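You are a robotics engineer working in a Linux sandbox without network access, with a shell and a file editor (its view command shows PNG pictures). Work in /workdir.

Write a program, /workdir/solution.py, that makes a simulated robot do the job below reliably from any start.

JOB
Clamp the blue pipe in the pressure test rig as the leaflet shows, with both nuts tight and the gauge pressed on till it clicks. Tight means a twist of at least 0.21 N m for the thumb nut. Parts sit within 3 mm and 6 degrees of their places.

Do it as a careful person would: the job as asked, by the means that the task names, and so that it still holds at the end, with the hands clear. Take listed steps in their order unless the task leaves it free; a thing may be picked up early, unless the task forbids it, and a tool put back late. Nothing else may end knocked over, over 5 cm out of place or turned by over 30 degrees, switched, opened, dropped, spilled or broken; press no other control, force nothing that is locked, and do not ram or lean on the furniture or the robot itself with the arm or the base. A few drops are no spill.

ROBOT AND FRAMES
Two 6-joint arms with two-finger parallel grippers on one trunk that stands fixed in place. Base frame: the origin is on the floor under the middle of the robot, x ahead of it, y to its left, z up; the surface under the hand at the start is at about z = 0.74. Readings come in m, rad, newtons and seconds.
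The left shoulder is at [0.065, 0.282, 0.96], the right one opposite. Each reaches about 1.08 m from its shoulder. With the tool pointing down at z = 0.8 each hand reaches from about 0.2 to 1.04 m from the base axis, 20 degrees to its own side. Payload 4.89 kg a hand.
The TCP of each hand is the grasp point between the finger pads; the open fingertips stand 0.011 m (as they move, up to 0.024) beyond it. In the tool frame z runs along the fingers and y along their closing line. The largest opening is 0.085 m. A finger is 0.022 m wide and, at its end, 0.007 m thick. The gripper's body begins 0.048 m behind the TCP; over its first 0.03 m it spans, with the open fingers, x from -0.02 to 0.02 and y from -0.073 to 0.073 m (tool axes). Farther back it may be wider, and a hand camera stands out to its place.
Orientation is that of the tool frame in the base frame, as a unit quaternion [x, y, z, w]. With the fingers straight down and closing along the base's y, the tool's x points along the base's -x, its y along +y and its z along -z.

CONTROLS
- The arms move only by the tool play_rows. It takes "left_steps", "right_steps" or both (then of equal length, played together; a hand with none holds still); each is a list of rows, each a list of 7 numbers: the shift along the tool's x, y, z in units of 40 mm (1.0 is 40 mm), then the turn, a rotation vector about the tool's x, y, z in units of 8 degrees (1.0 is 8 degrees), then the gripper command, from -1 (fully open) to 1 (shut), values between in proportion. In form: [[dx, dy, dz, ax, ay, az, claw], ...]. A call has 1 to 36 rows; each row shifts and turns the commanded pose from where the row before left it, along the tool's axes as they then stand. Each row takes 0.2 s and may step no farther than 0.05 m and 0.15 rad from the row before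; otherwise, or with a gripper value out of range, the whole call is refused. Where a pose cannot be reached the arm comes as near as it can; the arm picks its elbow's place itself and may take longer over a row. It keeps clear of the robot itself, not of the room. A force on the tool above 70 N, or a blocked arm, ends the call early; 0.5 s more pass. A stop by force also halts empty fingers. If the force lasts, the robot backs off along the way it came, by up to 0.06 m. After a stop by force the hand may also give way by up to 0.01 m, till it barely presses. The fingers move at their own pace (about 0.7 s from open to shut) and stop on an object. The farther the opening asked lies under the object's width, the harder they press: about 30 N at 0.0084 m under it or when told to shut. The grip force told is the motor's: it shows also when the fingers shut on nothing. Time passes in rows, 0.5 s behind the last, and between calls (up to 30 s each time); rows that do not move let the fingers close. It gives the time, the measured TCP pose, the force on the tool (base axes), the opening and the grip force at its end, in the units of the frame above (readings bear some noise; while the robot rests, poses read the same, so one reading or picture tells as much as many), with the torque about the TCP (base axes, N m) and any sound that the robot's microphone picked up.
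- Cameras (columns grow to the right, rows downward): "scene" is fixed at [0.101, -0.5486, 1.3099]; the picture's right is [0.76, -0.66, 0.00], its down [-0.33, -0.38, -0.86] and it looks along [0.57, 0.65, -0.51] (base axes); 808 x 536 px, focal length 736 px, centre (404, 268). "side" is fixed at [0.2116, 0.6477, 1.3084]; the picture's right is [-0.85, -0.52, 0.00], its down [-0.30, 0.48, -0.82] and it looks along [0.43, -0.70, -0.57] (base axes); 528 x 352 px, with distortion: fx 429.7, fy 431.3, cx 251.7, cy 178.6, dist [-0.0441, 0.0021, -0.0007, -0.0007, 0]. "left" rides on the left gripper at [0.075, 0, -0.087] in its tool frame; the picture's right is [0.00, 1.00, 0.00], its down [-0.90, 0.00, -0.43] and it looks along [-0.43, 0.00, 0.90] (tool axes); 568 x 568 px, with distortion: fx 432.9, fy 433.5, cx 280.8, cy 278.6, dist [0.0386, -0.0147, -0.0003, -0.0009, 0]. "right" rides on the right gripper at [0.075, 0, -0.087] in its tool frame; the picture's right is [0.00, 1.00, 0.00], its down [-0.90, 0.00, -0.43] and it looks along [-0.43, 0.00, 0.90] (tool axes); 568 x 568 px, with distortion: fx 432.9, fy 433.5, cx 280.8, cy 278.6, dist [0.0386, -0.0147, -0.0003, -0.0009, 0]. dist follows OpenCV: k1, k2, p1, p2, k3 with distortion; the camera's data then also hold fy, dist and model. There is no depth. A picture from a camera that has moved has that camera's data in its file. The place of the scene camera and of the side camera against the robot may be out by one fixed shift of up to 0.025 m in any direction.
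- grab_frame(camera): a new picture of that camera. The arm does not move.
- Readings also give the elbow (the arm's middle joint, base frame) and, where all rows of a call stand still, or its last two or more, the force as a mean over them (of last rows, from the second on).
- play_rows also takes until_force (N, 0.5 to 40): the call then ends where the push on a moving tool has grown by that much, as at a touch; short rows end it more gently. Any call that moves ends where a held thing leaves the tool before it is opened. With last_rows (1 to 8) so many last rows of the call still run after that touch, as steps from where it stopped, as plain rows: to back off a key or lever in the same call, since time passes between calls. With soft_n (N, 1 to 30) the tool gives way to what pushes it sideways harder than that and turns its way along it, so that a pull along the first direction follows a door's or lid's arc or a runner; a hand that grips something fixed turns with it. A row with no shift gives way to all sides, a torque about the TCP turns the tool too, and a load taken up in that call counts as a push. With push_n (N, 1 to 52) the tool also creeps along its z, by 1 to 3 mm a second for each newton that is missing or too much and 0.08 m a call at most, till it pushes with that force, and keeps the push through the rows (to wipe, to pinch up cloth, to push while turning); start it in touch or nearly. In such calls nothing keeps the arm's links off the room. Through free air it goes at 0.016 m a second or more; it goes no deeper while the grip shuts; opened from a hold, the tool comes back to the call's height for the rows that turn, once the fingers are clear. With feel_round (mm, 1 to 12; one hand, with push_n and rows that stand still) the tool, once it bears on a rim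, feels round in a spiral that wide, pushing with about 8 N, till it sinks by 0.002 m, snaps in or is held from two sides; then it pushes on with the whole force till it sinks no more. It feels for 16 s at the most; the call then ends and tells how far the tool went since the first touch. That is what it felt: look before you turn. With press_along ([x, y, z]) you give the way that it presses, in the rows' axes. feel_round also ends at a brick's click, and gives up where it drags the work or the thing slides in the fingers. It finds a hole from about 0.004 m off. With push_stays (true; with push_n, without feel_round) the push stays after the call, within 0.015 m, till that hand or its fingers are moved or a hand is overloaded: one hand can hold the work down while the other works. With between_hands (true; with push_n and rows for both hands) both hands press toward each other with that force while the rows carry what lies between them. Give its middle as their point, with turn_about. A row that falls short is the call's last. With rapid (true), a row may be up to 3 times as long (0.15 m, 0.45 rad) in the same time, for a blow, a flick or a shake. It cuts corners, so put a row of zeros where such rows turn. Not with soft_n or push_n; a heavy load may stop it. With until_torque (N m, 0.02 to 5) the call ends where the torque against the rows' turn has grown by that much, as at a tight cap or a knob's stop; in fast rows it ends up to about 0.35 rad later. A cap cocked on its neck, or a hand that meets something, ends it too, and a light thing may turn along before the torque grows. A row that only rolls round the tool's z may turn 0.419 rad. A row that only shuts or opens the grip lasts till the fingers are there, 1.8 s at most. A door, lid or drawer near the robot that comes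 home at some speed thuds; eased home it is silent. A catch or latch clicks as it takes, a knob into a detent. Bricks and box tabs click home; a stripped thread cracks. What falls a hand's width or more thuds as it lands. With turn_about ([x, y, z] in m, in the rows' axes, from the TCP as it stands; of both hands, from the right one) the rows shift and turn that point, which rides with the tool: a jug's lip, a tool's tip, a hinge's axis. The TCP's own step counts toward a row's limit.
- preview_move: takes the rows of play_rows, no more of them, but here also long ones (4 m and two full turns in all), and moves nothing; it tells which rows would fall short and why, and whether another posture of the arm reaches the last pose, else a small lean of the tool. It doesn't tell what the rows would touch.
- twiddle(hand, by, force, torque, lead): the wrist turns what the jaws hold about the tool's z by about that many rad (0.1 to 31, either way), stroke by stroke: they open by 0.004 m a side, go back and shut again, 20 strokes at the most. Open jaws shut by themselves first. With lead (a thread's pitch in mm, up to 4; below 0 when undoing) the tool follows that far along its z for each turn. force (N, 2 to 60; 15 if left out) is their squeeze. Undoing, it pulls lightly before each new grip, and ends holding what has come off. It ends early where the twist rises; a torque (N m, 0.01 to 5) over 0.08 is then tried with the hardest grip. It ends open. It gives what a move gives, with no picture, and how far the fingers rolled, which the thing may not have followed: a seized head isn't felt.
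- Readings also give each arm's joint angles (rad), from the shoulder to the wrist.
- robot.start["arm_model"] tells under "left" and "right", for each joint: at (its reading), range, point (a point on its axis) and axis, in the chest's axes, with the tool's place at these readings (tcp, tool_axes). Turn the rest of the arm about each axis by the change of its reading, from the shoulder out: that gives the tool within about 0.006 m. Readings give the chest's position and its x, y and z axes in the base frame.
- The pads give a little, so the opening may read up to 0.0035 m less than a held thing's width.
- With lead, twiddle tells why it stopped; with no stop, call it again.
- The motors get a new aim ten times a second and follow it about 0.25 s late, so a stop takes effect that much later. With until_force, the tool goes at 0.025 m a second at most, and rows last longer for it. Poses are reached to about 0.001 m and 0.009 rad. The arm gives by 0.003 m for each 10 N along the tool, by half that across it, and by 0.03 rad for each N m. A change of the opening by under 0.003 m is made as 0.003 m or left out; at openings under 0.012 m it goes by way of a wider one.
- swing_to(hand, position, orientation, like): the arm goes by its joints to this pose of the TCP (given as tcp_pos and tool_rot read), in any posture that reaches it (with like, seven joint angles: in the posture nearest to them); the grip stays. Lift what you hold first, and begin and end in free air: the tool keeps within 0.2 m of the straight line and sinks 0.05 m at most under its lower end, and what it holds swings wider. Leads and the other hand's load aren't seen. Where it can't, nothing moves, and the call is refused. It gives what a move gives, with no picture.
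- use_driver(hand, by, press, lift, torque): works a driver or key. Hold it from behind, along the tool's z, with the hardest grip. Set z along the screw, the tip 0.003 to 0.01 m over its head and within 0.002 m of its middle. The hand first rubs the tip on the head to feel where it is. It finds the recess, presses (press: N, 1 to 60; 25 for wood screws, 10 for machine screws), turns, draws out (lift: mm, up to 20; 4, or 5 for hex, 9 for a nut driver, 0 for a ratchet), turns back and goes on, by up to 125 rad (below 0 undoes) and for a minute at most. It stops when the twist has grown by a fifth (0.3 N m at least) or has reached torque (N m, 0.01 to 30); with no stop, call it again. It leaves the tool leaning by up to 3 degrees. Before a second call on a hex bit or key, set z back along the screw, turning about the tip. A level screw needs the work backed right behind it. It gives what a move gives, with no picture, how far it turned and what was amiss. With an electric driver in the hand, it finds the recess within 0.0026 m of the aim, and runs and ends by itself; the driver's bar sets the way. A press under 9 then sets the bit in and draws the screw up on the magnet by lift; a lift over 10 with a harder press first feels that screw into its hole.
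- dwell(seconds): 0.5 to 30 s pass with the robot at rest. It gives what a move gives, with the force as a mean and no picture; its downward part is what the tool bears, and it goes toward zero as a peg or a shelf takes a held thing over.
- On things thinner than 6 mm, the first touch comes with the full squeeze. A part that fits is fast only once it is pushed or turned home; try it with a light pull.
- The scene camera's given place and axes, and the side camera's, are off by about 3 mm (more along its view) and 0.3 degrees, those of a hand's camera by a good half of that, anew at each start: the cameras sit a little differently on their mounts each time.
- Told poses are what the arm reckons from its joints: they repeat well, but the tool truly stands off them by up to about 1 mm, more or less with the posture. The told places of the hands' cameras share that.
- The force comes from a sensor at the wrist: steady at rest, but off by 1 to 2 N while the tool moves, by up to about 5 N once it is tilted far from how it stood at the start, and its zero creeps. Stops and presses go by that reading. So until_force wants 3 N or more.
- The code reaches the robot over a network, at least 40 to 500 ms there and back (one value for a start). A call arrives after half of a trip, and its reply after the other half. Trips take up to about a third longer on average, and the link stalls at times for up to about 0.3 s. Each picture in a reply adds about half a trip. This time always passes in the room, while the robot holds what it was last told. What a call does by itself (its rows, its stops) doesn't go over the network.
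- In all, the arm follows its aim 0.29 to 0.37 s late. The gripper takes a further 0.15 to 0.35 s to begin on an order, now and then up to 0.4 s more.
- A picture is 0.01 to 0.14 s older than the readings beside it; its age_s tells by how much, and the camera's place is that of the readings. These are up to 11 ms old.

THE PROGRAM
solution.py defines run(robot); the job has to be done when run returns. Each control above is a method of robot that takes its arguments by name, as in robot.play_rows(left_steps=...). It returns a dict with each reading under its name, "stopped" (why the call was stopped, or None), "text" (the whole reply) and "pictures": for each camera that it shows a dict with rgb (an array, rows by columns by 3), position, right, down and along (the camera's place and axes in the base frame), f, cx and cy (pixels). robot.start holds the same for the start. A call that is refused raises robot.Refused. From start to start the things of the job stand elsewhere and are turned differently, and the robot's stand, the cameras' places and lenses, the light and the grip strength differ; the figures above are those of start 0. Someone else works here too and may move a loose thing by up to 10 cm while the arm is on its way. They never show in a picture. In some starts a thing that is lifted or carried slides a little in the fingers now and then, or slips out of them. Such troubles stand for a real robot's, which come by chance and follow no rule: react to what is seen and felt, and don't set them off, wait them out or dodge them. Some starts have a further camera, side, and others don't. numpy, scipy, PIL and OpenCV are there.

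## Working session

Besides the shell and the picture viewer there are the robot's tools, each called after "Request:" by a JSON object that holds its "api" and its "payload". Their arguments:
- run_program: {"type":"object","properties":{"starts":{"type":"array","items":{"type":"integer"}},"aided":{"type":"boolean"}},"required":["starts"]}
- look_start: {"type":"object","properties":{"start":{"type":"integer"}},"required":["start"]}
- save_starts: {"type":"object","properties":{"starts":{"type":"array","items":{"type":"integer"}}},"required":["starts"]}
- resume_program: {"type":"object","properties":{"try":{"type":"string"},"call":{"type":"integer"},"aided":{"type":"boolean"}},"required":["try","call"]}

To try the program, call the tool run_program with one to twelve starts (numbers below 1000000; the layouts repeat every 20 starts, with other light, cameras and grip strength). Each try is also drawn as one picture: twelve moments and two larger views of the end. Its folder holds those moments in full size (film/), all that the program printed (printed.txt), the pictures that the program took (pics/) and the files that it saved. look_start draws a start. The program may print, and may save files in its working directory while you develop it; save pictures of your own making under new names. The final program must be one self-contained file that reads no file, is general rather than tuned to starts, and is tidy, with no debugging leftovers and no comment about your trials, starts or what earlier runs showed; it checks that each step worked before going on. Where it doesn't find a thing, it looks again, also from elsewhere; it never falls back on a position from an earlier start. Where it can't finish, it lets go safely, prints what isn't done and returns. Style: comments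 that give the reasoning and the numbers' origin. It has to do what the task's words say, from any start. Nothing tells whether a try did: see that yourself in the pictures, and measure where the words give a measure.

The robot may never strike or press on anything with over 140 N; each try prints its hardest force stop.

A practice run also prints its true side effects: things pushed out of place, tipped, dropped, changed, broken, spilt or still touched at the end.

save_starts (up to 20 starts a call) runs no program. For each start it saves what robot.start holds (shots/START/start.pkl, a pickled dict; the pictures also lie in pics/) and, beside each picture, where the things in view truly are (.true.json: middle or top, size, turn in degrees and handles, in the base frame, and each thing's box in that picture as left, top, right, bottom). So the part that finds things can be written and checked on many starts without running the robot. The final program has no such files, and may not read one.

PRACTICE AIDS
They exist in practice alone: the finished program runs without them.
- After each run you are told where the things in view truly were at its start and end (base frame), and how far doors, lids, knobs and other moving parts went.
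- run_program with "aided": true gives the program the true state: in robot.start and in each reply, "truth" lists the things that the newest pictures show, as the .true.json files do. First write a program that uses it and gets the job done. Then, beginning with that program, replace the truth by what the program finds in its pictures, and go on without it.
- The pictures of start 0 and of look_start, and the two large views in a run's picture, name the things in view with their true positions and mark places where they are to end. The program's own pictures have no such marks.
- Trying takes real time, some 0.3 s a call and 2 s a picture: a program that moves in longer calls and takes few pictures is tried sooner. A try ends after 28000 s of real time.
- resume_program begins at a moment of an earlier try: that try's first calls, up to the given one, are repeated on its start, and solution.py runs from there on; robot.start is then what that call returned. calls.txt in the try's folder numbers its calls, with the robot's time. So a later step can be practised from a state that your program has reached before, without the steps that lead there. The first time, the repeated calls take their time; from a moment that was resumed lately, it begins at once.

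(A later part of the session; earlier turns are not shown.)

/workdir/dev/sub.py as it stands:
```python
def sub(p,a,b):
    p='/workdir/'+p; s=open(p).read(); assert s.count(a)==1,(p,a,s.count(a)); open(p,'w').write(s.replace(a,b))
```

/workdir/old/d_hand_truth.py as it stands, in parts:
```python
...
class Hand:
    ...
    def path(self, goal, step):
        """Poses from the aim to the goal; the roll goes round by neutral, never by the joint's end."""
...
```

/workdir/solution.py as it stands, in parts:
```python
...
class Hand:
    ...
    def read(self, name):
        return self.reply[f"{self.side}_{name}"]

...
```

```bash
cd /workdir; cat src/g_job.py; cat build.sh
```

```text
# Parts that centre on the part before them, which has a millimetre of play itself, rather than on the rig.
HOSTS = {"plug": "pipe", "gauge": "plug"}
NUTS = {"nut 1": RODS[0], "nut 2": RODS[1]}
LEAD = 1.25  # mm a turn of the M8 rods
NUT_HOME = 160  # mm: the top of the bar
# In N m: well over the thread's friction; still over the 0.21 asked for; about the most that the pads pass on.
SNUG, ENOUGH, TIGHT = 0.07, 0.25, 0.3


class Job(Bench):
    def __init__(self, robot):
        super().__init__(robot)
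        self.blocked = []  # poses of the hand in which a grip has failed

    def seat(self, name, foot=None):
        """A part's pose in the rig, or over it with its foot at another height (mm)."""
        x, y = self.fitted[HOSTS[name]].frame[:2, 3] if name in HOSTS else (NUTS.get(name, 0) * MM, 0)
        return self.things["base"].frame @ pose((x, y, (foot or PARTS[kind_of(name)].seated) * MM))

    def plan(self, name):
        """A hand, a grip, and whether they bring the part to the rig; if not, they stand it up or hand it over first."""
        thing, points = self.things[name], self.points(name)
        seat = self.seat(name)[:3, 3]

        def ranked(hands, grips):
            scored = []
            for grip in grips:
                frame = grip.thing.frame @ grip.hold
                failures = sum(np.allclose(frame, other, atol=0.4) and apart(frame, other) < 0.01 for other in self.blocked)
                for hand in hands:
                    ease = 0.1 * min(self.reach(hand, seat), 0.05) + 0.003 * (hand is self.active)
                    scored.append((merit(hand, frame, grip, points) + ease - 0.02 * failures, hand, grip))
            return [entry[1:] for entry in sorted(scored, key=lambda entry: -entry[0]) if entry[0] > -np.inf]

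        for hand, grip in ranked([hand for hand in self.hands if self.reach(hand, seat) > 0], upright_grips(thing)):
            return hand, grip, True
        choices = ranked(self.hands, [*upright_grips(thing), *slanted_grips(thing)])
        for lying in (False, True):
            for hand, grip in choices:
                if resting(hand, grip, lying, points) is not None:
                    return hand, grip, False
        raise GiveUp(f"the {name} lies where no hand can take it")

    def pick(self, hand, name, grip):
        """Take a part, making sure from just over it and again with the fingers round it that it hasn't been moved."""
        def grasp(back=0.0):
            return self.things[name].frame @ grip.hold @ pose((0, 0, back))

        def check(limit):
            before, view, thing = grasp(), hand.look(), self.things[name]
            if thing.kind == "nut" and is_level(thing):
                seen = either_way_up(thing, [view], self.others(name))[0]
                if seen.frame[2, 2] * thing.frame[2, 2] < 0:
                    self.things[name] = seen
                    raise Mishap(f"{name} lies the other way up")
            if not self.confirm(name, view) or np.linalg.norm((grasp() - before)[:3, 3]) > limit:
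                raise Mishap(f"the {name} is not where it was")

        self.use(hand)
        self.things[name] = grip.thing
        hand.grip(grip.opening)
        # The fingertips, up to 25 mm beyond the TCP, halt another 25 mm short of the part.
        standoff = carry(np.linalg.inv(grip.hold), SKINS[grip.thing.kind])[:, 2].max() + 0.05
        self.travel(hand, grasp(standoff))
        check(0.008)
        hand.go(hand.within_reach(grasp(standoff - 0.012)))
        hand.take_bearings()
        if not hand.move(grasp(), step=0.005, until_force=5):
            self.blocked.append(grasp())
            raise Mishap(f"the fingers met something on their way round the {name}")
        check(0.004)
        if abs(hand.grip(grip.asked) - grip.width) > 0.004:
            self.blocked.append(grasp())
            hand.grip(grip.opening)
            raise Mishap(f"the fingers did not shut on the {name}")
        # The pads centre the part and square it; along them it stays as it was seen.
        frame = np.linalg.inv(grip.hold)
        frame[[0, 2], 3] = (np.linalg.inv(hand.measured()) @ self.things[name].frame)[[0, 2], 3]
        hand.load = self.things.pop(name).at(frame)
        hand.go(shifted(hand.aim, (0, 0, 0.02)))

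    def follow_load(self, hand, view):
        """Whether the load shows in the fingers. If it has clearly slid, its new pose there is taken over."""
        held, others = hand.held(view.frame), self.others()
        found, score = in_fingers(held, view, others)
        if score > max(SURE, judge(held, [view], others) + 0.15) and np.linalg.norm(found.skin - held.skin, axis=1).max() > 1.5 * MM:
            hand.load = found.at(np.linalg.inv(view.frame) @ found.frame)
        return score > FAINT

    def check_load(self, hand):
        view = hand.look()
        if not self.follow_load(hand, view):
            raise Mishap(f"the {hand.load.kind} has slipped")
        return view

    def release(self, hand, name, opening, frame):
        """Open the fingers, taking the part to be at this pose till a look says otherwise."""
        self.things[name], hand.load = hand.load.at(frame), None
        hand.grip(opening)

    def set_down(self, hand, name, grip):
        """Put the load on a free spot of the table, upright if the grip allows."""
        points = self.points()
        for rest in (resting(hand, grip, lying, points) for lying in (False, True)):
            if rest is not None:
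                self.travel(hand, shifted(rest @ grip.hold, (0, 0, 0.04)))
                self.follow_load(hand, hand.look())
                # A part that has swung in the fingers is made level again, if the hand has room for that.
                level = shifted(rest @ np.linalg.inv(hand.load.frame), (0, 0, 0.015))
                if merit(hand, level, grip, points) > -np.inf:
                    hand.go(level)
                hand.move(at_height(hand.aim, TABLE + 0.015), step=0.003, until_force=4)
                return self.release(hand, name, grip.opening, rest)

    def unload(self, hand, name, grip):
        """Leave the hand empty, whatever has happened."""
        for tries_left in (2, 1, 0):
            if not hand.load:
                return
            if hand.grip(grip.asked) < grip.width - 0.004:
                print(f"The {name} fell out of the fingers.")
                below, seat = pose((*hand.held(hand.aim).middle[:2], TABLE)), self.seat(name)
                self.release(hand, name, grip.opening, seat if apart(below, seat) < 0.01 else below)
            elif tries_left:
                with suppress(Mishap):
                    self.set_down(hand, name, grip)
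            else:  # it can't be carried anywhere: lower it on to whatever is under it
                hand.move(at_height(hand.aim, TABLE), step=0.005, until_force=5)
                self.release(hand, name, grip.opening, hand.held(hand.aim).frame)

    def sight_rig(self, view, name):
        """Measure the rig anew from right over it, so that the arm's own small errors cancel."""
        held = [view.hand.held(view.frame)] if view.hand.load else []
        others = self.others("base") + held
        base = fit(self.things["base"], [view], others, freedom((2, 2, 0), (0, 0, 2)), (8, 4, 3))
        if quality(base, view, others) < FAINT:
            raise Mishap("the rig is not where it was")
        self.things["base"] = base
        if name in HOSTS:
            host = self.fitted[HOSTS[name]]
            host = fit(host.at(base.frame @ host.frame), [view], self.others(HOSTS[name]) + held, freedom((0.3, 0.3, 0)), (3, 3))
            self.fitted[HOSTS[name]] = host.at(np.linalg.inv(base.frame) @ host.frame)

    def lower(self, hand, goal, force):
        """Go down to a pose till the push rises, giving way to side forces. Tells how far over it the hand stays."""
        zero = hand.force()
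        for attempt in range(8):
            before = hand.measured()[2, 3]
            arrived = hand.move(at_height(hand.aim, goal[2, 3] - 0.006), step=0.002, until_force=force)
            now = hand.measured()[2, 3]
            if arrived or now - goal[2, 3] < 1.5 * MM or (attempt and before - now < 0.4 * MM):
                break
            # The arm gives 0.15 mm for each newton across the tool; a little more than that frees the part.
            side = (hand.force() - zero) * (1, 1, 0)
            hand.move(shifted(hand.aim, np.clip(0.2 * MM * side, -MM, MM)))
        return hand.measured()[2, 3] - goal[2, 3]

    def put_on(self, hand, name, grip):
        """Bring the load down on to its seat and let it go."""
        part = PARTS[kind_of(name)]

        def tool(foot, turn):
            return self.seat(name, foot) @ pose(yaw=turn) @ np.linalg.inv(hand.load.frame)

        rods = self.things["base"].skin
        rods = rods[rods[:, 2] > TABLE + 0.05]
        opening = grip.width + 0.014

        def ease(turn):
            frame = tool(part.released, turn)
            return min(hand.clearance(frame, opening, rods), 0.008) - 0.001 * abs(hand.roll(frame)) - (abs(hand.roll(frame)) > 2.8)

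        turn = max((0, np.pi) if name == "bar" else np.radians(np.arange(0, 360, 5)), key=ease)
        # A part that is caught stands a good 10 mm high; only the ring goes on by no more than 4 mm.
        slack = min(6, (part.entry - part.released) / 2) * MM
        for _ in range(3):
            # 25 mm over the rods and 30 mm on, the load hides neither the rig nor the seat from the camera.
            self.travel(hand, tool(205, turn) @ pose((0.03, 0, 0)))
            self.sight_rig(self.check_load(hand), name)
            hand.go(hand.within_reach(tool(205, turn)))
            if part.entry < 170:
                hand.go(tool(part.entry + 22, turn), step=0.005, until_force=10)
            self.check_load(hand)
            hand.settle(tool(part.entry + 5, turn))
            left = self.lower(hand, tool(part.released, turn), part.push)
            if left > slack:
                self.check_load(hand)
                hand.move(hand.aim, rest=3, push_n=10, feel_round=3)
                left = self.lower(hand, tool(part.released, turn), part.push)
            if left < -4 * MM and grip.thing.kind == "nut":
                raise Mishap(f"{name} slides down the rod, so it is upside down")
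            if left < slack:
                return self.release(hand, name, opening, self.seat(name) @ pose(yaw=turn))
        raise Mishap(f"the {name} doesn't go on")

    def press_ring(self, hand):
        """Push the ring flat on the plate with the fingertips, on both diagonals; there the hand passes the rods."""
        opening = 0.044  # just wider than the spigot
        for turn in np.radians([40, -40]):
            top = self.seat("ring", 28) @ pose((0, 0, fingertip(opening)), turn)
            top = min(top, top @ pose(yaw=np.pi), key=lambda frame: abs(hand.roll(frame)))
            self.travel(hand, at_height(top, RIG_TOP + 0.05))
            hand.grip(opening)
            hand.go(shifted(top, (0, 0, 0.04)), step=0.02)
            hand.move(shifted(top, (0, 0, -0.004)), step=0.003, until_force=10)

    def handle(self, name):
        """One go at a part: on to the rig if it can be, else back on the table."""
        hand, grip, direct = self.plan(name)
        try:
            self.pick(hand, name, grip)
            if direct:
                self.put_on(hand, name, grip)
        finally:
            self.unload(hand, name, grip)
        if direct and name == "ring":
            self.press_ring(hand)

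    def sits(self, name):
        """Look for a part and tell whether it is in its place. From then on it counts as part of the rig."""
        if self.fitted.pop(name, None):
            self.things[name] = Thing(kind_of(name), self.seat(name))
        if not self.locate(name):
            raise GiveUp(f"the {name} is nowhere to be seen")
        offset = np.linalg.inv(self.seat(name)) @ self.things[name].frame
        turn = abs(wrap(yaw_of(offset), np.pi)) if name == "bar" else 0
        # The job's 3 mm and 6 degrees, with one more millimetre for what a look can be off by.
        if np.linalg.norm(offset[:3, 3]) < 0.004 and max(tilt_of(offset), turn) < np.radians(6):
            self.fitted[name] = self.things.pop(name).at(np.linalg.inv(self.things["base"].frame) @ self.seat(name))
        return name in self.fitted

    def fit_part(self, name):
        """Bring a part into the rig. Standing it up may take two goes, and handing it over one more."""
        for _ in range(6):
            if self.sits(name):
                return
            self.handle(name)
        raise GiveUp(f"the {name} could not be brought into place")

    def turn_nut(self, name, most, torque):
        """Screw a nut down by up to `most` rad. Gives the angle and whether the torque was reached."""
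        nut = self.fitted[name]
        hand = self.hand_for(self.seat(name)[:3, 3])
        self.sight_rig(self.look_down(hand, self.seat(name)[:3, 3]), name)
        hand.grip(0.045)
        goal = hand.facing(self.seat(name, nut.frame[2, 3] / MM + PARTS["nut"].grip)[:3, 3])
        hand.settle(shifted(goal, (0, 0, 0.02)))
        hand.go(at_height(hand.aim, goal[2, 3]), step=0.005, until_force=5)
        turned, reached = 0, False
        while not reached and turned < most - 0.5:
            angle, reached = hand.twiddle(by=min(most - turned, 31), force=15, torque=torque, lead=LEAD)
            turned += max(angle, 0.5 * (not reached))
        nut.frame[2, 3] = max(NUT_HOME * MM, nut.frame[2, 3] - turned / (2 * np.pi) * LEAD * MM)
        return turned, reached

    def tighten_nuts(self):
        """Run both nuts down, then tighten them by turns, so that the bar stays level."""
        # The 7 mm of thread over the bar take 35 rad, and up to a turn more till the thread catches.
        self.turn_nut("nut 1", 34, SNUG)
        for name, most in [("nut 2", 55), ("nut 1", 21)]:
            if not self.turn_nut(name, most, SNUG)[1]:
                raise GiveUp(f"{name} doesn't come down on the bar")
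        for torque in (TIGHT, TIGHT, TIGHT, ENOUGH):
            results = [self.turn_nut(name, 6, torque) for name in NUTS]
            if all(reached and turned < 1 for turned, reached in results):
                return
        raise GiveUp("the nuts don't come tight")

    def fit_gauge(self):
        """Set the gauge on the nipple and push it home with the fingertips, 2 mm (some 7 N) at a time, till it clicks."""
        def clicked():
            return any("snap" in hand.heard for hand in self.hands)

        self.fit_part("gauge")
        opening = 0.036  # the fingertips then bear on the rim
        hand = self.hand_for(self.seat("gauge")[:3, 3])
        top = hand.facing(self.seat("gauge", 212)[:3, 3] + (0, 0, fingertip(opening)))
        self.travel(hand, shifted(top, (0, 0, 0.025)))
        hand.grip(opening)
        zero = hand.force()[2]
        hand.move(shifted(top, (0, 0, -0.006)), step=0.002, until_force=5)
        for _ in range(12):
            # No push fit needs more than 30 N.
            if clicked() or hand.read("force")[2] - zero > 38:
                break
            hand.move(shifted(hand.aim, (0, 0, -0.002)), rest=2)
        hand.go(shifted(top, (0, 0, 0.03)))
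        if not clicked():
            raise Mishap("the gauge did not click")
        if not self.sits("gauge"):
            raise GiveUp("the gauge has clicked but doesn't sit in its place")

    def steps(self):
        """The leaflet's steps, in its order."""
        yield "find the parts", self.survey
        for name in ["ring", "pipe", "plug", "bar", "nut 1", "nut 2"]:
            yield f"fit the {name}", partial(self.fit_part, name)
        yield "tighten the nuts", self.tighten_nuts
        yield "press the gauge on", self.fit_gauge

    def persist(self, step):
        """Carry a step through its mishaps. After each, the rig may have been pushed, so it gets a look first."""
        for attempt in range(10):
            try:
                if attempt and "base" in self.things and not self.locate("base"):
                    raise GiveUp("the rig is nowhere to be seen")
                return step()
            except Mishap as mishap:
                print(f"Trying again: {mishap}.")
        raise GiveUp("ten tries went wrong")


def run(robot):
    job = Job(robot)
    steps = list(job.steps())
    try:
        while steps:
            job.persist(steps[0][1])
            steps.pop(0)
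        print("The pipe is clamped, both nuts are tight and the gauge has clicked on.")
    except GiveUp as trouble:
        print(f"Stopped: {trouble}. Not done: {', '.join(title for title, _ in steps)}.")
    for hand in job.hands:
        try:
            job.park(hand)
        except Mishap as mishap:
            print(f"Not parked: {mishap}.")
#!/bin/sh
cd /workdir/src; cat a_geometry.py b_shapes.py c_vision.py d_hand.py e_grips.py f_bench.py g_job.py $@ > ../solution.py
```

```bash
cd /workdir; cat dev/sub.py; cat src/z_debug.py; python3 - <<'E'
import sys; sys.path.insert(0,'dev')
from sub import sub
sub('src/g_job.py','''# In N m: well over the thread's friction; still over the 0.21 asked for; about the most that the pads pass on.
SNUG, ENOUGH, TIGHT = 0.07, 0.25, 0.3
''','''SNUG = 0.07  # N m: well over the thread's friction
# N m, round by round. 0.3 is about the most that the pads pass on; if they keep slipping, less is asked, but over the job's 0.21.
TIGHT = (0.3, 0.3, 0.28, 0.25, 0.25, 0.23)
''')
sub('src/g_job.py','for torque in (TIGHT, TIGHT, TIGHT, ENOUGH):','for torque in TIGHT:')
E
./build.sh z_debug.py; python3 -c "import ast;ast.parse(open('solution.py').read())"
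```

```text
def sub(p,a,b):
    p='/workdir/'+p; s=open(p).read(); assert s.count(a)==1,(p,a,s.count(a)); open(p,'w').write(s.replace(a,b))


# ---- development only ----
import pickle, sys, time, builtins, traceback
_LOGF, _N, JOB = [], [0], [None]
def log(*a):
    if not _LOGF: _LOGF.append(open('log.txt', 'w'))
    builtins.print(*a, file=_LOGF[0], flush=True)
def print(*a):
    log(*a); builtins.print(*a)
def _stack(skip=2, n=3):
    f = sys._getframe(skip); names = []
    while f and len(names) < n:
        if not f.f_code.co_name.startswith(('_', '<')): names.append(f.f_code.co_name)
        f = f.f_back
    return '<'.join(names)
def _fmt(F): return f'{F[:3, 3].round(4)} yaw {np.degrees(yaw_of(F)):.0f} tilt {np.degrees(tilt_of(F)):.1f}'
def _patch(cls, name):
    def deco(fn):
        old = getattr(cls, name)
        setattr(cls, name, lambda self, *a, **k: fn(old, self, *a, **k))
    return deco
@_patch(Hand, '_call')
def _call(old, hd, control, **k):
    old(hd, control, **k); hand = hd; r = hand.reply; h = hand.side
    extra = [l[:110] for l in r['text'].split('\n') if not l.startswith(('t:', 'left_', 'right_', 'chest', 'left joints', 'right joints'))]
    _N.append(0)
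    log(f"      #{len(_N) - 1} {r['t']:6.1f} {h[0]} {_stack()} {_fmt(hand.measured())} F {r[h+'_force']} Tz {r[h+'_wrist_torque'][2]} w {r[h+'_grip_width']} {r[h+'_finger_force']}", *extra)
@_patch(Hand, 'look')
def _look(old, hand):
    r = hand.robot.grab_frame(camera=hand.side); job = JOB[0]; n = _N[0]; _N[0] += 1; _N.append(0)
    tag = _stack(2, 2).replace('<', '-')
    d = dict(n=n, tag=tag, side=hand.side, pic=r['pictures'][hand.side], truth=r.get('truth'), frame=hand.measured(), opening=hand.read('grip_width'),
             things={k: (t.kind, t.frame.copy()) for k, t in job.things.items()}, fitted={k: (t.kind, t.frame.copy()) for k, t in job.fitted.items()},
             load=hand.load and (hand.load.kind, hand.load.frame.copy()), mount=hand.mount.copy())
    pickle.dump(d, open(f's{n:03d}_{tag}.pkl', 'wb'))
    log(f'   picture {n} {tag}')
    return View(d['pic'], hand, d['frame'], d['opening'])
@_patch(Job, '__init__')
def _init(old, job, robot):
    old(job, robot); JOB[0] = job
_Q = [0]
_quality = quality
def quality(*a):
    _Q[0] = _quality(*a); return _Q[0]
_find = find
def find(kind, views, others, fallen=False):
    t0 = time.process_time(); t, q = _find(kind, views, others, fallen)
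    log(f'  FIND {kind} q {q:.2f}', t and _fmt(t.frame), f'{time.process_time() - t0:.0f}s'); return t, q
_in_fingers = in_fingers
def in_fingers(thing, view, others):
    t, q = _in_fingers(thing, view, others); D = np.linalg.inv(view.frame)
    log(f'  HELD {thing.kind} q {q:.2f} was {_quality(thing, view, others):.2f}', (((D @ t.frame) - (D @ thing.frame))[:3, 3] / MM).round(1), f'{np.degrees(pitch_of(D @ t.frame) - pitch_of(D @ thing.frame)):.1f}'); return t, q
@_patch(Job, 'follow_load')
def _follow(old, job, hand, view):
    before = hand.load; r = old(job, hand, view)
    if hand.load is not before: print('  SLID', before.kind, ((hand.load.frame - before.frame)[:3, 3] / MM).round(1), round(np.degrees(pitch_of(hand.load.frame) - pitch_of(before.frame)), 1))
    return r
@_patch(Bench, 'confirm')
def _confirm(old, job, name, view):
    before = job.things[name]; r = old(job, name, view)
    log(f'  CONFIRM {name} {r} q {_Q[0]:.2f}', _fmt(job.things[name].frame), ((job.things[name].frame - before.frame)[:3, 3] / MM).round(1)); return r
@_patch(Job, 'sight_rig')
def _sight(old, job, view, name):
    before = job.seat(name); old(job, view, name)
    log(f'  SIGHT {name} q {_Q[0]:.2f}', ((job.seat(name) - before)[:3, 3] / MM).round(1), _fmt(job.seat(name)))
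@_patch(Job, 'plan')
def _plan(old, job, name):
    hand, grip, direct = old(job, name); F = grip.thing.frame @ grip.hold
    (log if direct else print)(f'PLAN {name} {hand.side} direct {direct} thing tilt {np.degrees(tilt_of(grip.thing.frame)):.0f} hand {_fmt(F)} pitch {np.degrees(pitch_of(F)):.0f} opening {grip.opening:.3f} room {hand.clearance(F, grip.opening, job.points(name)):.3f} bonus {grip.bonus:.3f}')
    return hand, grip, direct
@_patch(Job, 'lower')
def _lower(old, job, hand, goal, force):
    r = old(job, hand, goal, force); (print if r > .002 else log)(f'  LOWER {hand.load.kind} left {r / MM:.1f}'); return r
@_patch(Job, 'turn_nut')
def _turn(old, job, name, most, torque):
    r = old(job, name, most, torque); log(f'  TURN {name} {torque} {r[0]:.1f} {r[1]}'); _T.append(f"{name[-1]}:{r[0]:.1f}{'!' if r[1] else ''}"); return r
_T = []
_run = run
def run(robot):
    try: _run(robot)
    except Exception: print(traceback.format_exc()[-700:])
    print('turns', *_T, f'cpu {time.process_time():.0f}')
```

Request:
{"api": "run_program", "payload": {"starts": [34,35,36,37,38,39,40,41,42,43,44,45], "aided": true}}

```text
start 34: the program ran to its end; ended at 809 s after 315 calls; force stops 0; side effects: none; picture: runs/021_start34/film.png
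truly, at the start (base frame, m): pipe test base middle [0.614, 0.176, 0.83], turned 102.0 degrees; seal ring middle [0.417, 0.319, 0.745], turned -94.0 degrees; water pipe middle [0.489, 0.193, 0.795], turned -85.0 degrees; end plug middle [0.63, 0.365, 0.766], turned 93.0 degrees; clamp bar middle [0.748, -0.148, 0.746], turned -158.0 degrees; thumb nut middle [0.411, 0.219, 0.747], turned -67.0 degrees; thumb nut middle [0.382, 0.144, 0.747], turned -175.0 degrees; pressure gauge middle [0.506, 0.051, 0.765], turned 28.0 degrees; leaflet middle [0.817, 0.181, 0.873], turned -80.0 degrees; gauge holder middle [0.61, -0.11, 0.751], turned -90.0 degrees; pellet jar middle [0.9, 0.6, 0.787], turned -89.0 degrees
truly, at the end (base frame, m): pipe test base middle [0.614, 0.176, 0.83], turned 102.0 degrees; seal ring middle [0.615, 0.176, 0.763], turned -158.0 degrees; water pipe middle [0.614, 0.176, 0.823], turned -109.0 degrees; end plug middle [0.613, 0.176, 0.89], turned 80.0 degrees; clamp bar middle [0.614, 0.176, 0.894], turned -78.0 degrees; thumb nut middle [0.624, 0.13, 0.907], turned -85.0 degrees; thumb nut middle [0.605, 0.222, 0.907], turned 141.0 degrees; pressure gauge middle [0.613, 0.176, 0.925], turned 46.0 degrees
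The pipe is clamped, both nuts are tight and the gauge has clicked on.
turns 1:34.0 2:38.4! 1:1.8! 1:2.6! 2:0.3! 1:0.3! 2:0.3! cpu 18

start 35: the program ran to its end; ended at 1086 s after 397 calls; force stops 0; side effects: none; picture: runs/021_start35/film.png
truly, at the start (base frame, m): pipe test base middle [0.466, -0.12, 0.83], turned 155.0 degrees; seal ring middle [0.7, 0.151, 0.745], turned 117.0 degrees; water pipe middle [0.602, 0.093, 0.795], turned 7.0 degrees; end plug middle [0.642, -0.034, 0.766], turned 166.0 degrees; clamp bar middle [0.514, -0.297, 0.746], turned 45.0 degrees; thumb nut middle [0.751, -0.307, 0.747], turned -52.0 degrees; thumb nut middle [0.682, -0.178, 0.747], turned -90.0 degrees; pressure gauge middle [0.489, -0.439, 0.765], turned 112.0 degrees; gauge holder middle [0.66, -0.36, 0.751], turned -90.0 degrees; leaflet middle [0.897, -0.04, 0.873], turned -86.0 degrees
truly, at the end (base frame, m): pipe test base middle [0.466, -0.119, 0.83], turned 155.0 degrees; seal ring middle [0.466, -0.12, 0.763], turned 106.0 degrees; water pipe middle [0.466, -0.119, 0.823], turned -25.0 degrees; end plug middle [0.465, -0.119, 0.89], turned 158.0 degrees; clamp bar middle [0.465, -0.12, 0.894], turned -25.0 degrees; thumb nut middle [0.508, -0.139, 0.907], turned -42.0 degrees; thumb nut middle [0.423, -0.099, 0.907], turned -134.0 degrees; pressure gauge middle [0.465, -0.119, 0.925], turned 148.0 degrees; gauge holder middle [0.66, -0.36, 0.751], turned -90.0 degrees
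  SLID pipe [-0.7  0.3 -3.2] -0.0
Trying again: the bar is not where it was.
The bar fell out of the fingers.
Trying again: the right arm was stopped: the held thing left the tool.
The pipe is clamped, both nuts are tight and the gauge has clicked on.
turns 1:34.0 2:38.3! 1:1.8! 1:6.0 2:5.8! 1:0.1! 2:3.0! 1:0.0! 2:2.6! 1:0.0! 2:0.0! cpu 21

start 36: the program ran to its end; ended at 916 s after 328 calls; force stops 0; side effects: none; picture: runs/021_start36/film.png
truly, at the start (base frame, m): pipe test base middle [0.638, -0.052, 0.83], turned -105.0 degrees; seal ring middle [0.571, 0.12, 0.745], turned -144.0 degrees; water pipe middle [0.762, -0.013, 0.795], turned -142.0 degrees; end plug middle [0.672, 0.107, 0.766], turned 106.0 degrees; clamp bar middle [0.738, -0.234, 0.746], turned 84.0 degrees; thumb nut middle [0.41, -0.121, 0.747], turned 115.0 degrees; thumb nut middle [0.515, 0.019, 0.747], turned -18.0 degrees; pressure gauge middle [0.601, -0.35, 0.765], turned 50.0 degrees; gauge holder middle [0.71, -0.36, 0.751], turned -90.0 degrees
truly, at the end (base frame, m): pipe test base middle [0.638, -0.052, 0.83], turned -105.0 degrees; seal ring middle [0.637, -0.053, 0.763], turned -97.0 degrees; water pipe middle [0.638, -0.053, 0.823], turned -122.0 degrees; end plug middle [0.638, -0.052, 0.89], turned 84.0 degrees; clamp bar middle [0.638, -0.053, 0.894], turned 74.0 degrees; thumb nut middle [0.625, -0.098, 0.907], turned 115.0 degrees; thumb nut middle [0.65, -0.007, 0.907], turned -73.0 degrees; pressure gauge middle [0.638, -0.052, 0.925], turned 90.0 degrees
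Trying again: the ring is not where it was.
  SLID pipe [-1.6  0.1  1.2] -0.0
The pipe is clamped, both nuts are tight and the gauge has clicked on.
turns 1:34.0 2:38.0! 1:1.7! 1:2.6! 2:3.1! 1:0.1! 2:0.9! cpu 21

start 37: the program ran to its end; ended at 858 s after 367 calls; force stops 0; side effects: none; picture: runs/021_start37/film.png
truly, at the start (base frame, m): pipe test base middle [0.664, -0.03, 0.83], turned 168.0 degrees; seal ring middle [0.665, 0.197, 0.745], turned 29.0 degrees; water pipe middle [0.723, 0.091, 0.795], turned 87.0 degrees; end plug middle [0.561, 0.13, 0.766], turned 34.0 degrees; clamp bar middle [0.544, -0.325, 0.746], turned 7.0 degrees; thumb nut middle [0.538, -0.146, 0.747], turned 149.0 degrees; thumb nut middle [0.59, -0.155, 0.747], turned 82.0 degrees; pressure gauge middle [0.4, -0.12, 0.765], turned -114.0 degrees; gauge holder middle [0.66, -0.36, 0.751], turned -90.0 degrees; leaflet middle [0.89, -0.115, 0.873], turned -87.0 degrees; pellet jar middle [0.95, 0.35, 0.787], turned -89.0 degrees
truly, at the end (base frame, m): pipe test base middle [0.664, -0.031, 0.83], turned 168.0 degrees; seal ring middle [0.664, -0.031, 0.763], turned 28.0 degrees; water pipe middle [0.665, -0.03, 0.823], turned 91.0 degrees; end plug middle [0.664, -0.03, 0.89], turned 21.0 degrees; clamp bar middle [0.664, -0.03, 0.894], turned -12.0 degrees; thumb nut middle [0.71, -0.04, 0.907], turned 102.0 degrees; thumb nut middle [0.618, -0.021, 0.907], turned 55.0 degrees; pressure gauge middle [0.664, -0.03, 0.925], turned -113.0 degrees; gauge holder middle [0.66, -0.36, 0.751], turned -90.0 degrees
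  SLID bar [ 0.2  0.  -4.2] 0.0
The nut 1 fell out of the fingers.
Trying again: the right arm was stopped: the held thing left the tool.
PLAN nut 1 right direct False thing tilt 180 hand [ 0.6063 -0.2316  0.7669] yaw 13 tilt 42.0 pitch -42 opening 0.048 room 0.032 bonus -0.007
  SLID nut [-0.8  0.  -4.2] -0.0
PLAN nut 1 right direct False thing tilt 90 hand [0.4633 0.1206 0.7671] yaw -0 tilt 48.0 pitch 48 opening 0.048 room 0.018 bonus 0.004
The nut 1 fell out of the fingers.
The pipe is clamped, both nuts are tight and the gauge has clicked on.
turns 1:34.0 2:38.5! 1:1.8! 1:0.8! 2:0.0! cpu 22

start 38: the program ran to its end; ended at 816 s after 327 calls; force stops 0; side effects: none; picture: runs/021_start38/film.png
truly, at the start (base frame, m): pipe test base middle [0.687, 0.243, 0.83], turned -7.0 degrees; seal ring middle [0.453, 0.215, 0.745], turned 172.0 degrees; water pipe middle [0.641, 0.428, 0.795], turned -42.0 degrees; end plug middle [0.554, 0.228, 0.766], turned -61.0 degrees; clamp bar middle [0.598, 0.033, 0.746], turned -130.0 degrees; thumb nut middle [0.46, 0.08, 0.747], turned -142.0 degrees; thumb nut middle [0.7, -0.024, 0.747], turned 123.0 degrees; pressure gauge middle [0.683, -0.105, 0.765], turned 41.0 degrees; gauge holder middle [0.66, -0.21, 0.751], turned -90.0 degrees; leaflet middle [0.886, 0.066, 0.873], turned -89.0 degrees
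truly, at the end (base frame, m): pipe test base middle [0.687, 0.243, 0.83], turned -7.0 degrees; seal ring middle [0.688, 0.243, 0.763], turned 170.0 degrees; water pipe middle [0.687, 0.242, 0.823], turned -59.0 degrees; end plug middle [0.686, 0.242, 0.89], turned -66.0 degrees; clamp bar middle [0.687, 0.243, 0.894], turned 173.0 degrees; thumb nut middle [0.64, 0.249, 0.907], turned -175.0 degrees; thumb nut middle [0.734, 0.237, 0.907], turned 170.0 degrees; pressure gauge middle [0.686, 0.242, 0.925], turned 65.0 degrees
The pipe is clamped, both nuts are tight and the gauge has clicked on.
turns 1:34.0 2:37.6! 1:1.8! 1:2.7! 2:0.0! 1:0.3! 2:0.0! cpu 20

start 39: the program ran to its end; ended at 925 s after 380 calls; force stops 0; side effects: none; picture: runs/021_start39/film.png
truly, at the start (base frame, m): pipe test base middle [0.651, 0.092, 0.83], turned 16.0 degrees; seal ring middle [0.5, 0.05, 0.745], turned -179.0 degrees; water pipe middle [0.732, 0.216, 0.795], turned 120.0 degrees; end plug middle [0.636, 0.264, 0.766], turned -68.0 degrees; clamp bar middle [0.564, -0.118, 0.746], turned -64.0 degrees; thumb nut middle [0.721, -0.223, 0.747], turned -59.0 degrees; thumb nut middle [0.668, -0.006, 0.747], turned -96.0 degrees; pressure gauge middle [0.577, -0.31, 0.765], turned 30.0 degrees; gauge holder middle [0.71, -0.31, 0.751], turned -90.0 degrees
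truly, at the end (base frame, m): pipe test base middle [0.651, 0.092, 0.83], turned 16.0 degrees; seal ring middle [0.651, 0.093, 0.763], turned 152.0 degrees; water pipe middle [0.651, 0.093, 0.823], turned 110.0 degrees; end plug middle [0.65, 0.093, 0.89], turned -80.0 degrees; clamp bar middle [0.651, 0.092, 0.894], turned 17.0 degrees; thumb nut middle [0.606, 0.079, 0.907], turned -48.0 degrees; thumb nut middle [0.696, 0.105, 0.907], turned -179.0 degrees; pressure gauge middle [0.65, 0.093, 0.925], turned 54.0 degrees
Trying again: the ring is not where it was.
Trying again: the ring is not where it was.
The ring fell out of the fingers.
Trying again: the right arm was stopped: the held thing left the tool.
Trying again: the ring is not where it was.
  SLID bar [-0.2 -0.  -4.1] 0.0
  LOWER nut left 2.7
The pipe is clamped, both nuts are tight and the gauge has clicked on.
turns 1:34.0 2:38.4! 1:1.8! 1:2.7! 2:0.0! 1:0.0! 2:0.0! cpu 22

start 40: the program ran to its end; ended at 824 s after 317 calls; force stops 0; side effects: none; picture: runs/021_start40/film.png
truly, at the start (base frame, m): pipe test base middle [0.544, 0.098, 0.83], turned 160.0 degrees; seal ring middle [0.486, 0.263, 0.745], turned 151.0 degrees; water pipe middle [0.695, 0.104, 0.795], turned -138.0 degrees; end plug middle [0.688, 0.241, 0.766], turned -34.0 degrees; clamp bar middle [0.721, -0.089, 0.746], turned 105.0 degrees; thumb nut middle [0.417, -0.093, 0.747], turned 143.0 degrees; thumb nut middle [0.638, -0.109, 0.747], turned 129.0 degrees; pressure gauge middle [0.768, -0.223, 0.765], turned 143.0 degrees; gauge holder middle [0.66, -0.26, 0.751], turned -90.0 degrees
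truly, at the end (base frame, m): pipe test base middle [0.544, 0.097, 0.83], turned 160.0 degrees; seal ring middle [0.544, 0.098, 0.763], turned 134.0 degrees; water pipe middle [0.544, 0.097, 0.823], turned -150.0 degrees; end plug middle [0.545, 0.097, 0.89], turned -37.0 degrees; clamp bar middle [0.544, 0.097, 0.894], turned -20.0 degrees; thumb nut middle [0.588, 0.081, 0.907], turned -155.0 degrees; thumb nut middle [0.5, 0.114, 0.907], turned 102.0 degrees; pressure gauge middle [0.545, 0.097, 0.925], turned -180.0 degrees
  SLID ring [ 0.5 -0.7 -5.7] -0.0
The nut 1 fell out of the fingers.
Trying again: the right arm was stopped: the held thing left the tool.
The pipe is clamped, both nuts are tight and the gauge has clicked on.
turns 1:34.0 2:38.4! 1:1.8! 1:0.8! 2:0.0! cpu 22

start 41: the program ran to its end; ended at 149 s after 87 calls; force stops 0; side effects: none; picture: runs/021_start41/film.png
truly, at the start (base frame, m): pipe test base middle [0.667, 0.104, 0.83], turned -163.0 degrees; seal ring middle [0.918, 0.224, 0.745], turned -131.0 degrees; water pipe middle [0.646, -0.111, 0.795], turned -4.0 degrees; end plug middle [0.856, 0.027, 0.766], turned 98.0 degrees; clamp bar middle [0.767, -0.101, 0.746], turned 103.0 degrees; thumb nut middle [0.839, -0.155, 0.747], turned 160.0 degrees; thumb nut middle [0.909, -0.07, 0.747], turned -72.0 degrees; pressure gauge middle [0.718, -0.236, 0.765], turned -157.0 degrees; gauge holder middle [0.86, -0.36, 0.751], turned -90.0 degrees
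truly, at the end (base frame, m): pipe test base middle [0.667, 0.104, 0.83], turned -163.0 degrees; seal ring middle [0.668, 0.102, 0.782], turned 174.0 degrees; water pipe middle [0.646, -0.111, 0.795], turned -4.0 degrees; end plug middle [0.856, 0.027, 0.766], turned 98.0 degrees; clamp bar middle [0.767, -0.101, 0.746], turned 103.0 degrees; thumb nut middle [0.839, -0.155, 0.747], turned 160.0 degrees; thumb nut middle [0.909, -0.07, 0.747], turned -72.0 degrees; pressure gauge middle [0.718, -0.236, 0.765], turned -157.0 degrees
The ring fell out of the fingers.
Trying again: the left arm was stopped: the held thing left the tool.
Stopped: the ring lies where no hand can take it. Not done: fit the ring, fit the pipe, fit the plug, fit the bar, fit the nut 1, fit the nut 2, tighten the nuts, press the gauge on.
turns cpu 16

start 42: the program ran to its end; ended at 798 s after 321 calls; force stops 0; side effects: none; picture: runs/021_start42/film.png
truly, at the start (base frame, m): pipe test base middle [0.356, -0.051, 0.83], turned -111.0 degrees; seal ring middle [0.459, 0.385, 0.745], turned -108.0 degrees; water pipe middle [0.525, 0.291, 0.795], turned 38.0 degrees; end plug middle [0.585, 0.094, 0.766], turned -134.0 degrees; clamp bar middle [0.695, -0.11, 0.746], turned 110.0 degrees; thumb nut middle [0.586, 0.166, 0.747], turned -106.0 degrees; thumb nut middle [0.588, -0.279, 0.747], turned 28.0 degrees; pressure gauge middle [0.555, -0.029, 0.765], turned 82.0 degrees; leaflet middle [0.835, 0.196, 0.873], turned -86.0 degrees; gauge holder middle [0.61, -0.21, 0.751], turned -90.0 degrees
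truly, at the end (base frame, m): pipe test base middle [0.355, -0.051, 0.83], turned -111.0 degrees; seal ring middle [0.356, -0.052, 0.763], turned 127.0 degrees; water pipe middle [0.355, -0.052, 0.823], turned -13.0 degrees; end plug middle [0.355, -0.051, 0.89], turned -158.0 degrees; clamp bar middle [0.356, -0.052, 0.894], turned -111.0 degrees; thumb nut middle [0.339, -0.095, 0.907], turned -155.0 degrees; thumb nut middle [0.372, -0.007, 0.907], turned 40.0 degrees; pressure gauge middle [0.355, -0.051, 0.925], turned 99.0 degrees
Trying again: the plug is not where it was.
  LOWER bar left 12.1
The pipe is clamped, both nuts are tight and the gauge has clicked on.
turns 1:34.0 2:38.4! 1:1.8! 1:0.8! 2:0.0! cpu 21

start 43: the program ran to its end; ended at 821 s after 294 calls; force stops 0; side effects: none; picture: runs/021_start43/film.png
truly, at the start (base frame, m): pipe test base middle [0.627, -0.067, 0.83], turned -155.0 degrees; seal ring middle [0.714, 0.205, 0.745], turned -12.0 degrees; water pipe middle [0.514, 0.137, 0.795], turned 59.0 degrees; end plug middle [0.712, 0.356, 0.766], turned 28.0 degrees; clamp bar middle [0.419, -0.077, 0.746], turned 56.0 degrees; thumb nut middle [0.731, -0.268, 0.747], turned -147.0 degrees; thumb nut middle [0.617, -0.375, 0.747], turned 110.0 degrees; pressure gauge middle [0.637, -0.189, 0.765], turned 1.0 degrees; gauge holder middle [0.66, -0.31, 0.751], turned -90.0 degrees; leaflet middle [0.876, 0.051, 0.873], turned -94.0 degrees
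truly, at the end (base frame, m): pipe test base middle [0.627, -0.067, 0.83], turned -155.0 degrees; seal ring middle [0.627, -0.067, 0.763], turned 20.0 degrees; water pipe middle [0.627, -0.067, 0.823], turned 60.0 degrees; end plug middle [0.627, -0.067, 0.89], turned -13.0 degrees; clamp bar middle [0.627, -0.068, 0.894], turned -155.0 degrees; thumb nut middle [0.67, -0.048, 0.907], turned -120.0 degrees; thumb nut middle [0.585, -0.087, 0.907], turned 72.0 degrees; pressure gauge middle [0.627, -0.067, 0.925], turned 10.0 degrees; gauge holder middle [0.66, -0.31, 0.751], turned -90.0 degrees
The pipe is clamped, both nuts are tight and the gauge has clicked on.
turns 1:34.0 2:38.0! 1:1.8! 1:0.9! 2:0.4! cpu 18

start 44: the program ran to its end; ended at 831 s after 316 calls; force stops 0; side effects: none; picture: runs/021_start44/film.png
truly, at the start (base frame, m): pipe test base middle [0.631, 0.023, 0.83], turned 103.0 degrees; seal ring middle [0.661, 0.34, 0.745], turned -122.0 degrees; water pipe middle [0.605, 0.226, 0.795], turned 76.0 degrees; end plug middle [0.427, 0.235, 0.766], turned -83.0 degrees; clamp bar middle [0.52, -0.321, 0.746], turned 139.0 degrees; thumb nut middle [0.545, -0.097, 0.747], turned 66.0 degrees; thumb nut middle [0.764, -0.408, 0.747], turned -67.0 degrees; pressure gauge middle [0.668, -0.179, 0.765], turned -18.0 degrees; leaflet middle [0.891, 0.012, 0.873], turned -90.0 degrees; gauge holder middle [0.66, -0.31, 0.751], turned -90.0 degrees; pellet jar middle [0.95, 0.4, 0.787], turned -89.0 degrees
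truly, at the end (base frame, m): pipe test base middle [0.63, 0.023, 0.83], turned 103.0 degrees; seal ring middle [0.631, 0.023, 0.763], turned 156.0 degrees; water pipe middle [0.63, 0.024, 0.823], turned 46.0 degrees; end plug middle [0.63, 0.024, 0.89], turned -100.0 degrees; clamp bar middle [0.63, 0.023, 0.894], turned -77.0 degrees; thumb nut middle [0.62, 0.069, 0.907], turned 27.0 degrees; thumb nut middle [0.641, -0.022, 0.907], turned -32.0 degrees; pressure gauge middle [0.63, 0.024, 0.925], turned -8.0 degrees; gauge holder middle [0.66, -0.31, 0.751], turned -90.0 degrees
The pipe is clamped, both nuts are tight and the gauge has clicked on.
turns 1:34.0 2:38.4! 1:1.7! 1:2.1! 2:0.3! 1:0.0! 2:0.3! cpu 18

start 45: the program ran to its end; ended at 793 s after 309 calls; force stops 0; side effects: none; picture: runs/021_start45/film.png
truly, at the start (base frame, m): pipe test base middle [0.488, 0.1, 0.83], turned -76.0 degrees; seal ring middle [0.456, 0.297, 0.745], turned 6.0 degrees; water pipe middle [0.657, 0.257, 0.795], turned 153.0 degrees; end plug middle [0.712, 0.415, 0.766], turned -78.0 degrees; clamp bar middle [0.467, -0.033, 0.746], turned -10.0 degrees; thumb nut middle [0.594, 0.0, 0.747], turned 60.0 degrees; thumb nut middle [0.674, 0.016, 0.747], turned -171.0 degrees; pressure gauge middle [0.498, -0.187, 0.765], turned 145.0 degrees; gauge holder middle [0.61, -0.26, 0.751], turned -90.0 degrees; pellet jar middle [0.9, 0.45, 0.787], turned -89.0 degrees; retain box middle [0.88, 0.61, 0.777], turned -96.0 degrees; leaflet middle [0.841, 0.054, 0.873], turned -94.0 degrees
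truly, at the end (base frame, m): pipe test base middle [0.488, 0.1, 0.83], turned -76.0 degrees; seal ring middle [0.489, 0.1, 0.763], turned -69.0 degrees; water pipe middle [0.488, 0.099, 0.823], turned 119.0 degrees; end plug middle [0.487, 0.1, 0.89], turned -107.0 degrees; clamp bar middle [0.487, 0.1, 0.894], turned -76.0 degrees; thumb nut middle [0.499, 0.054, 0.907], turned 47.0 degrees; thumb nut middle [0.477, 0.146, 0.907], turned 140.0 degrees; pressure gauge middle [0.487, 0.1, 0.925], turned 169.0 degrees
Trying again: the ring is not where it was.
The pipe is clamped, both nuts are tight and the gauge has clicked on.
turns 1:34.0 2:38.5! 1:1.8! 1:1.0! 2:0.1! cpu 20
```

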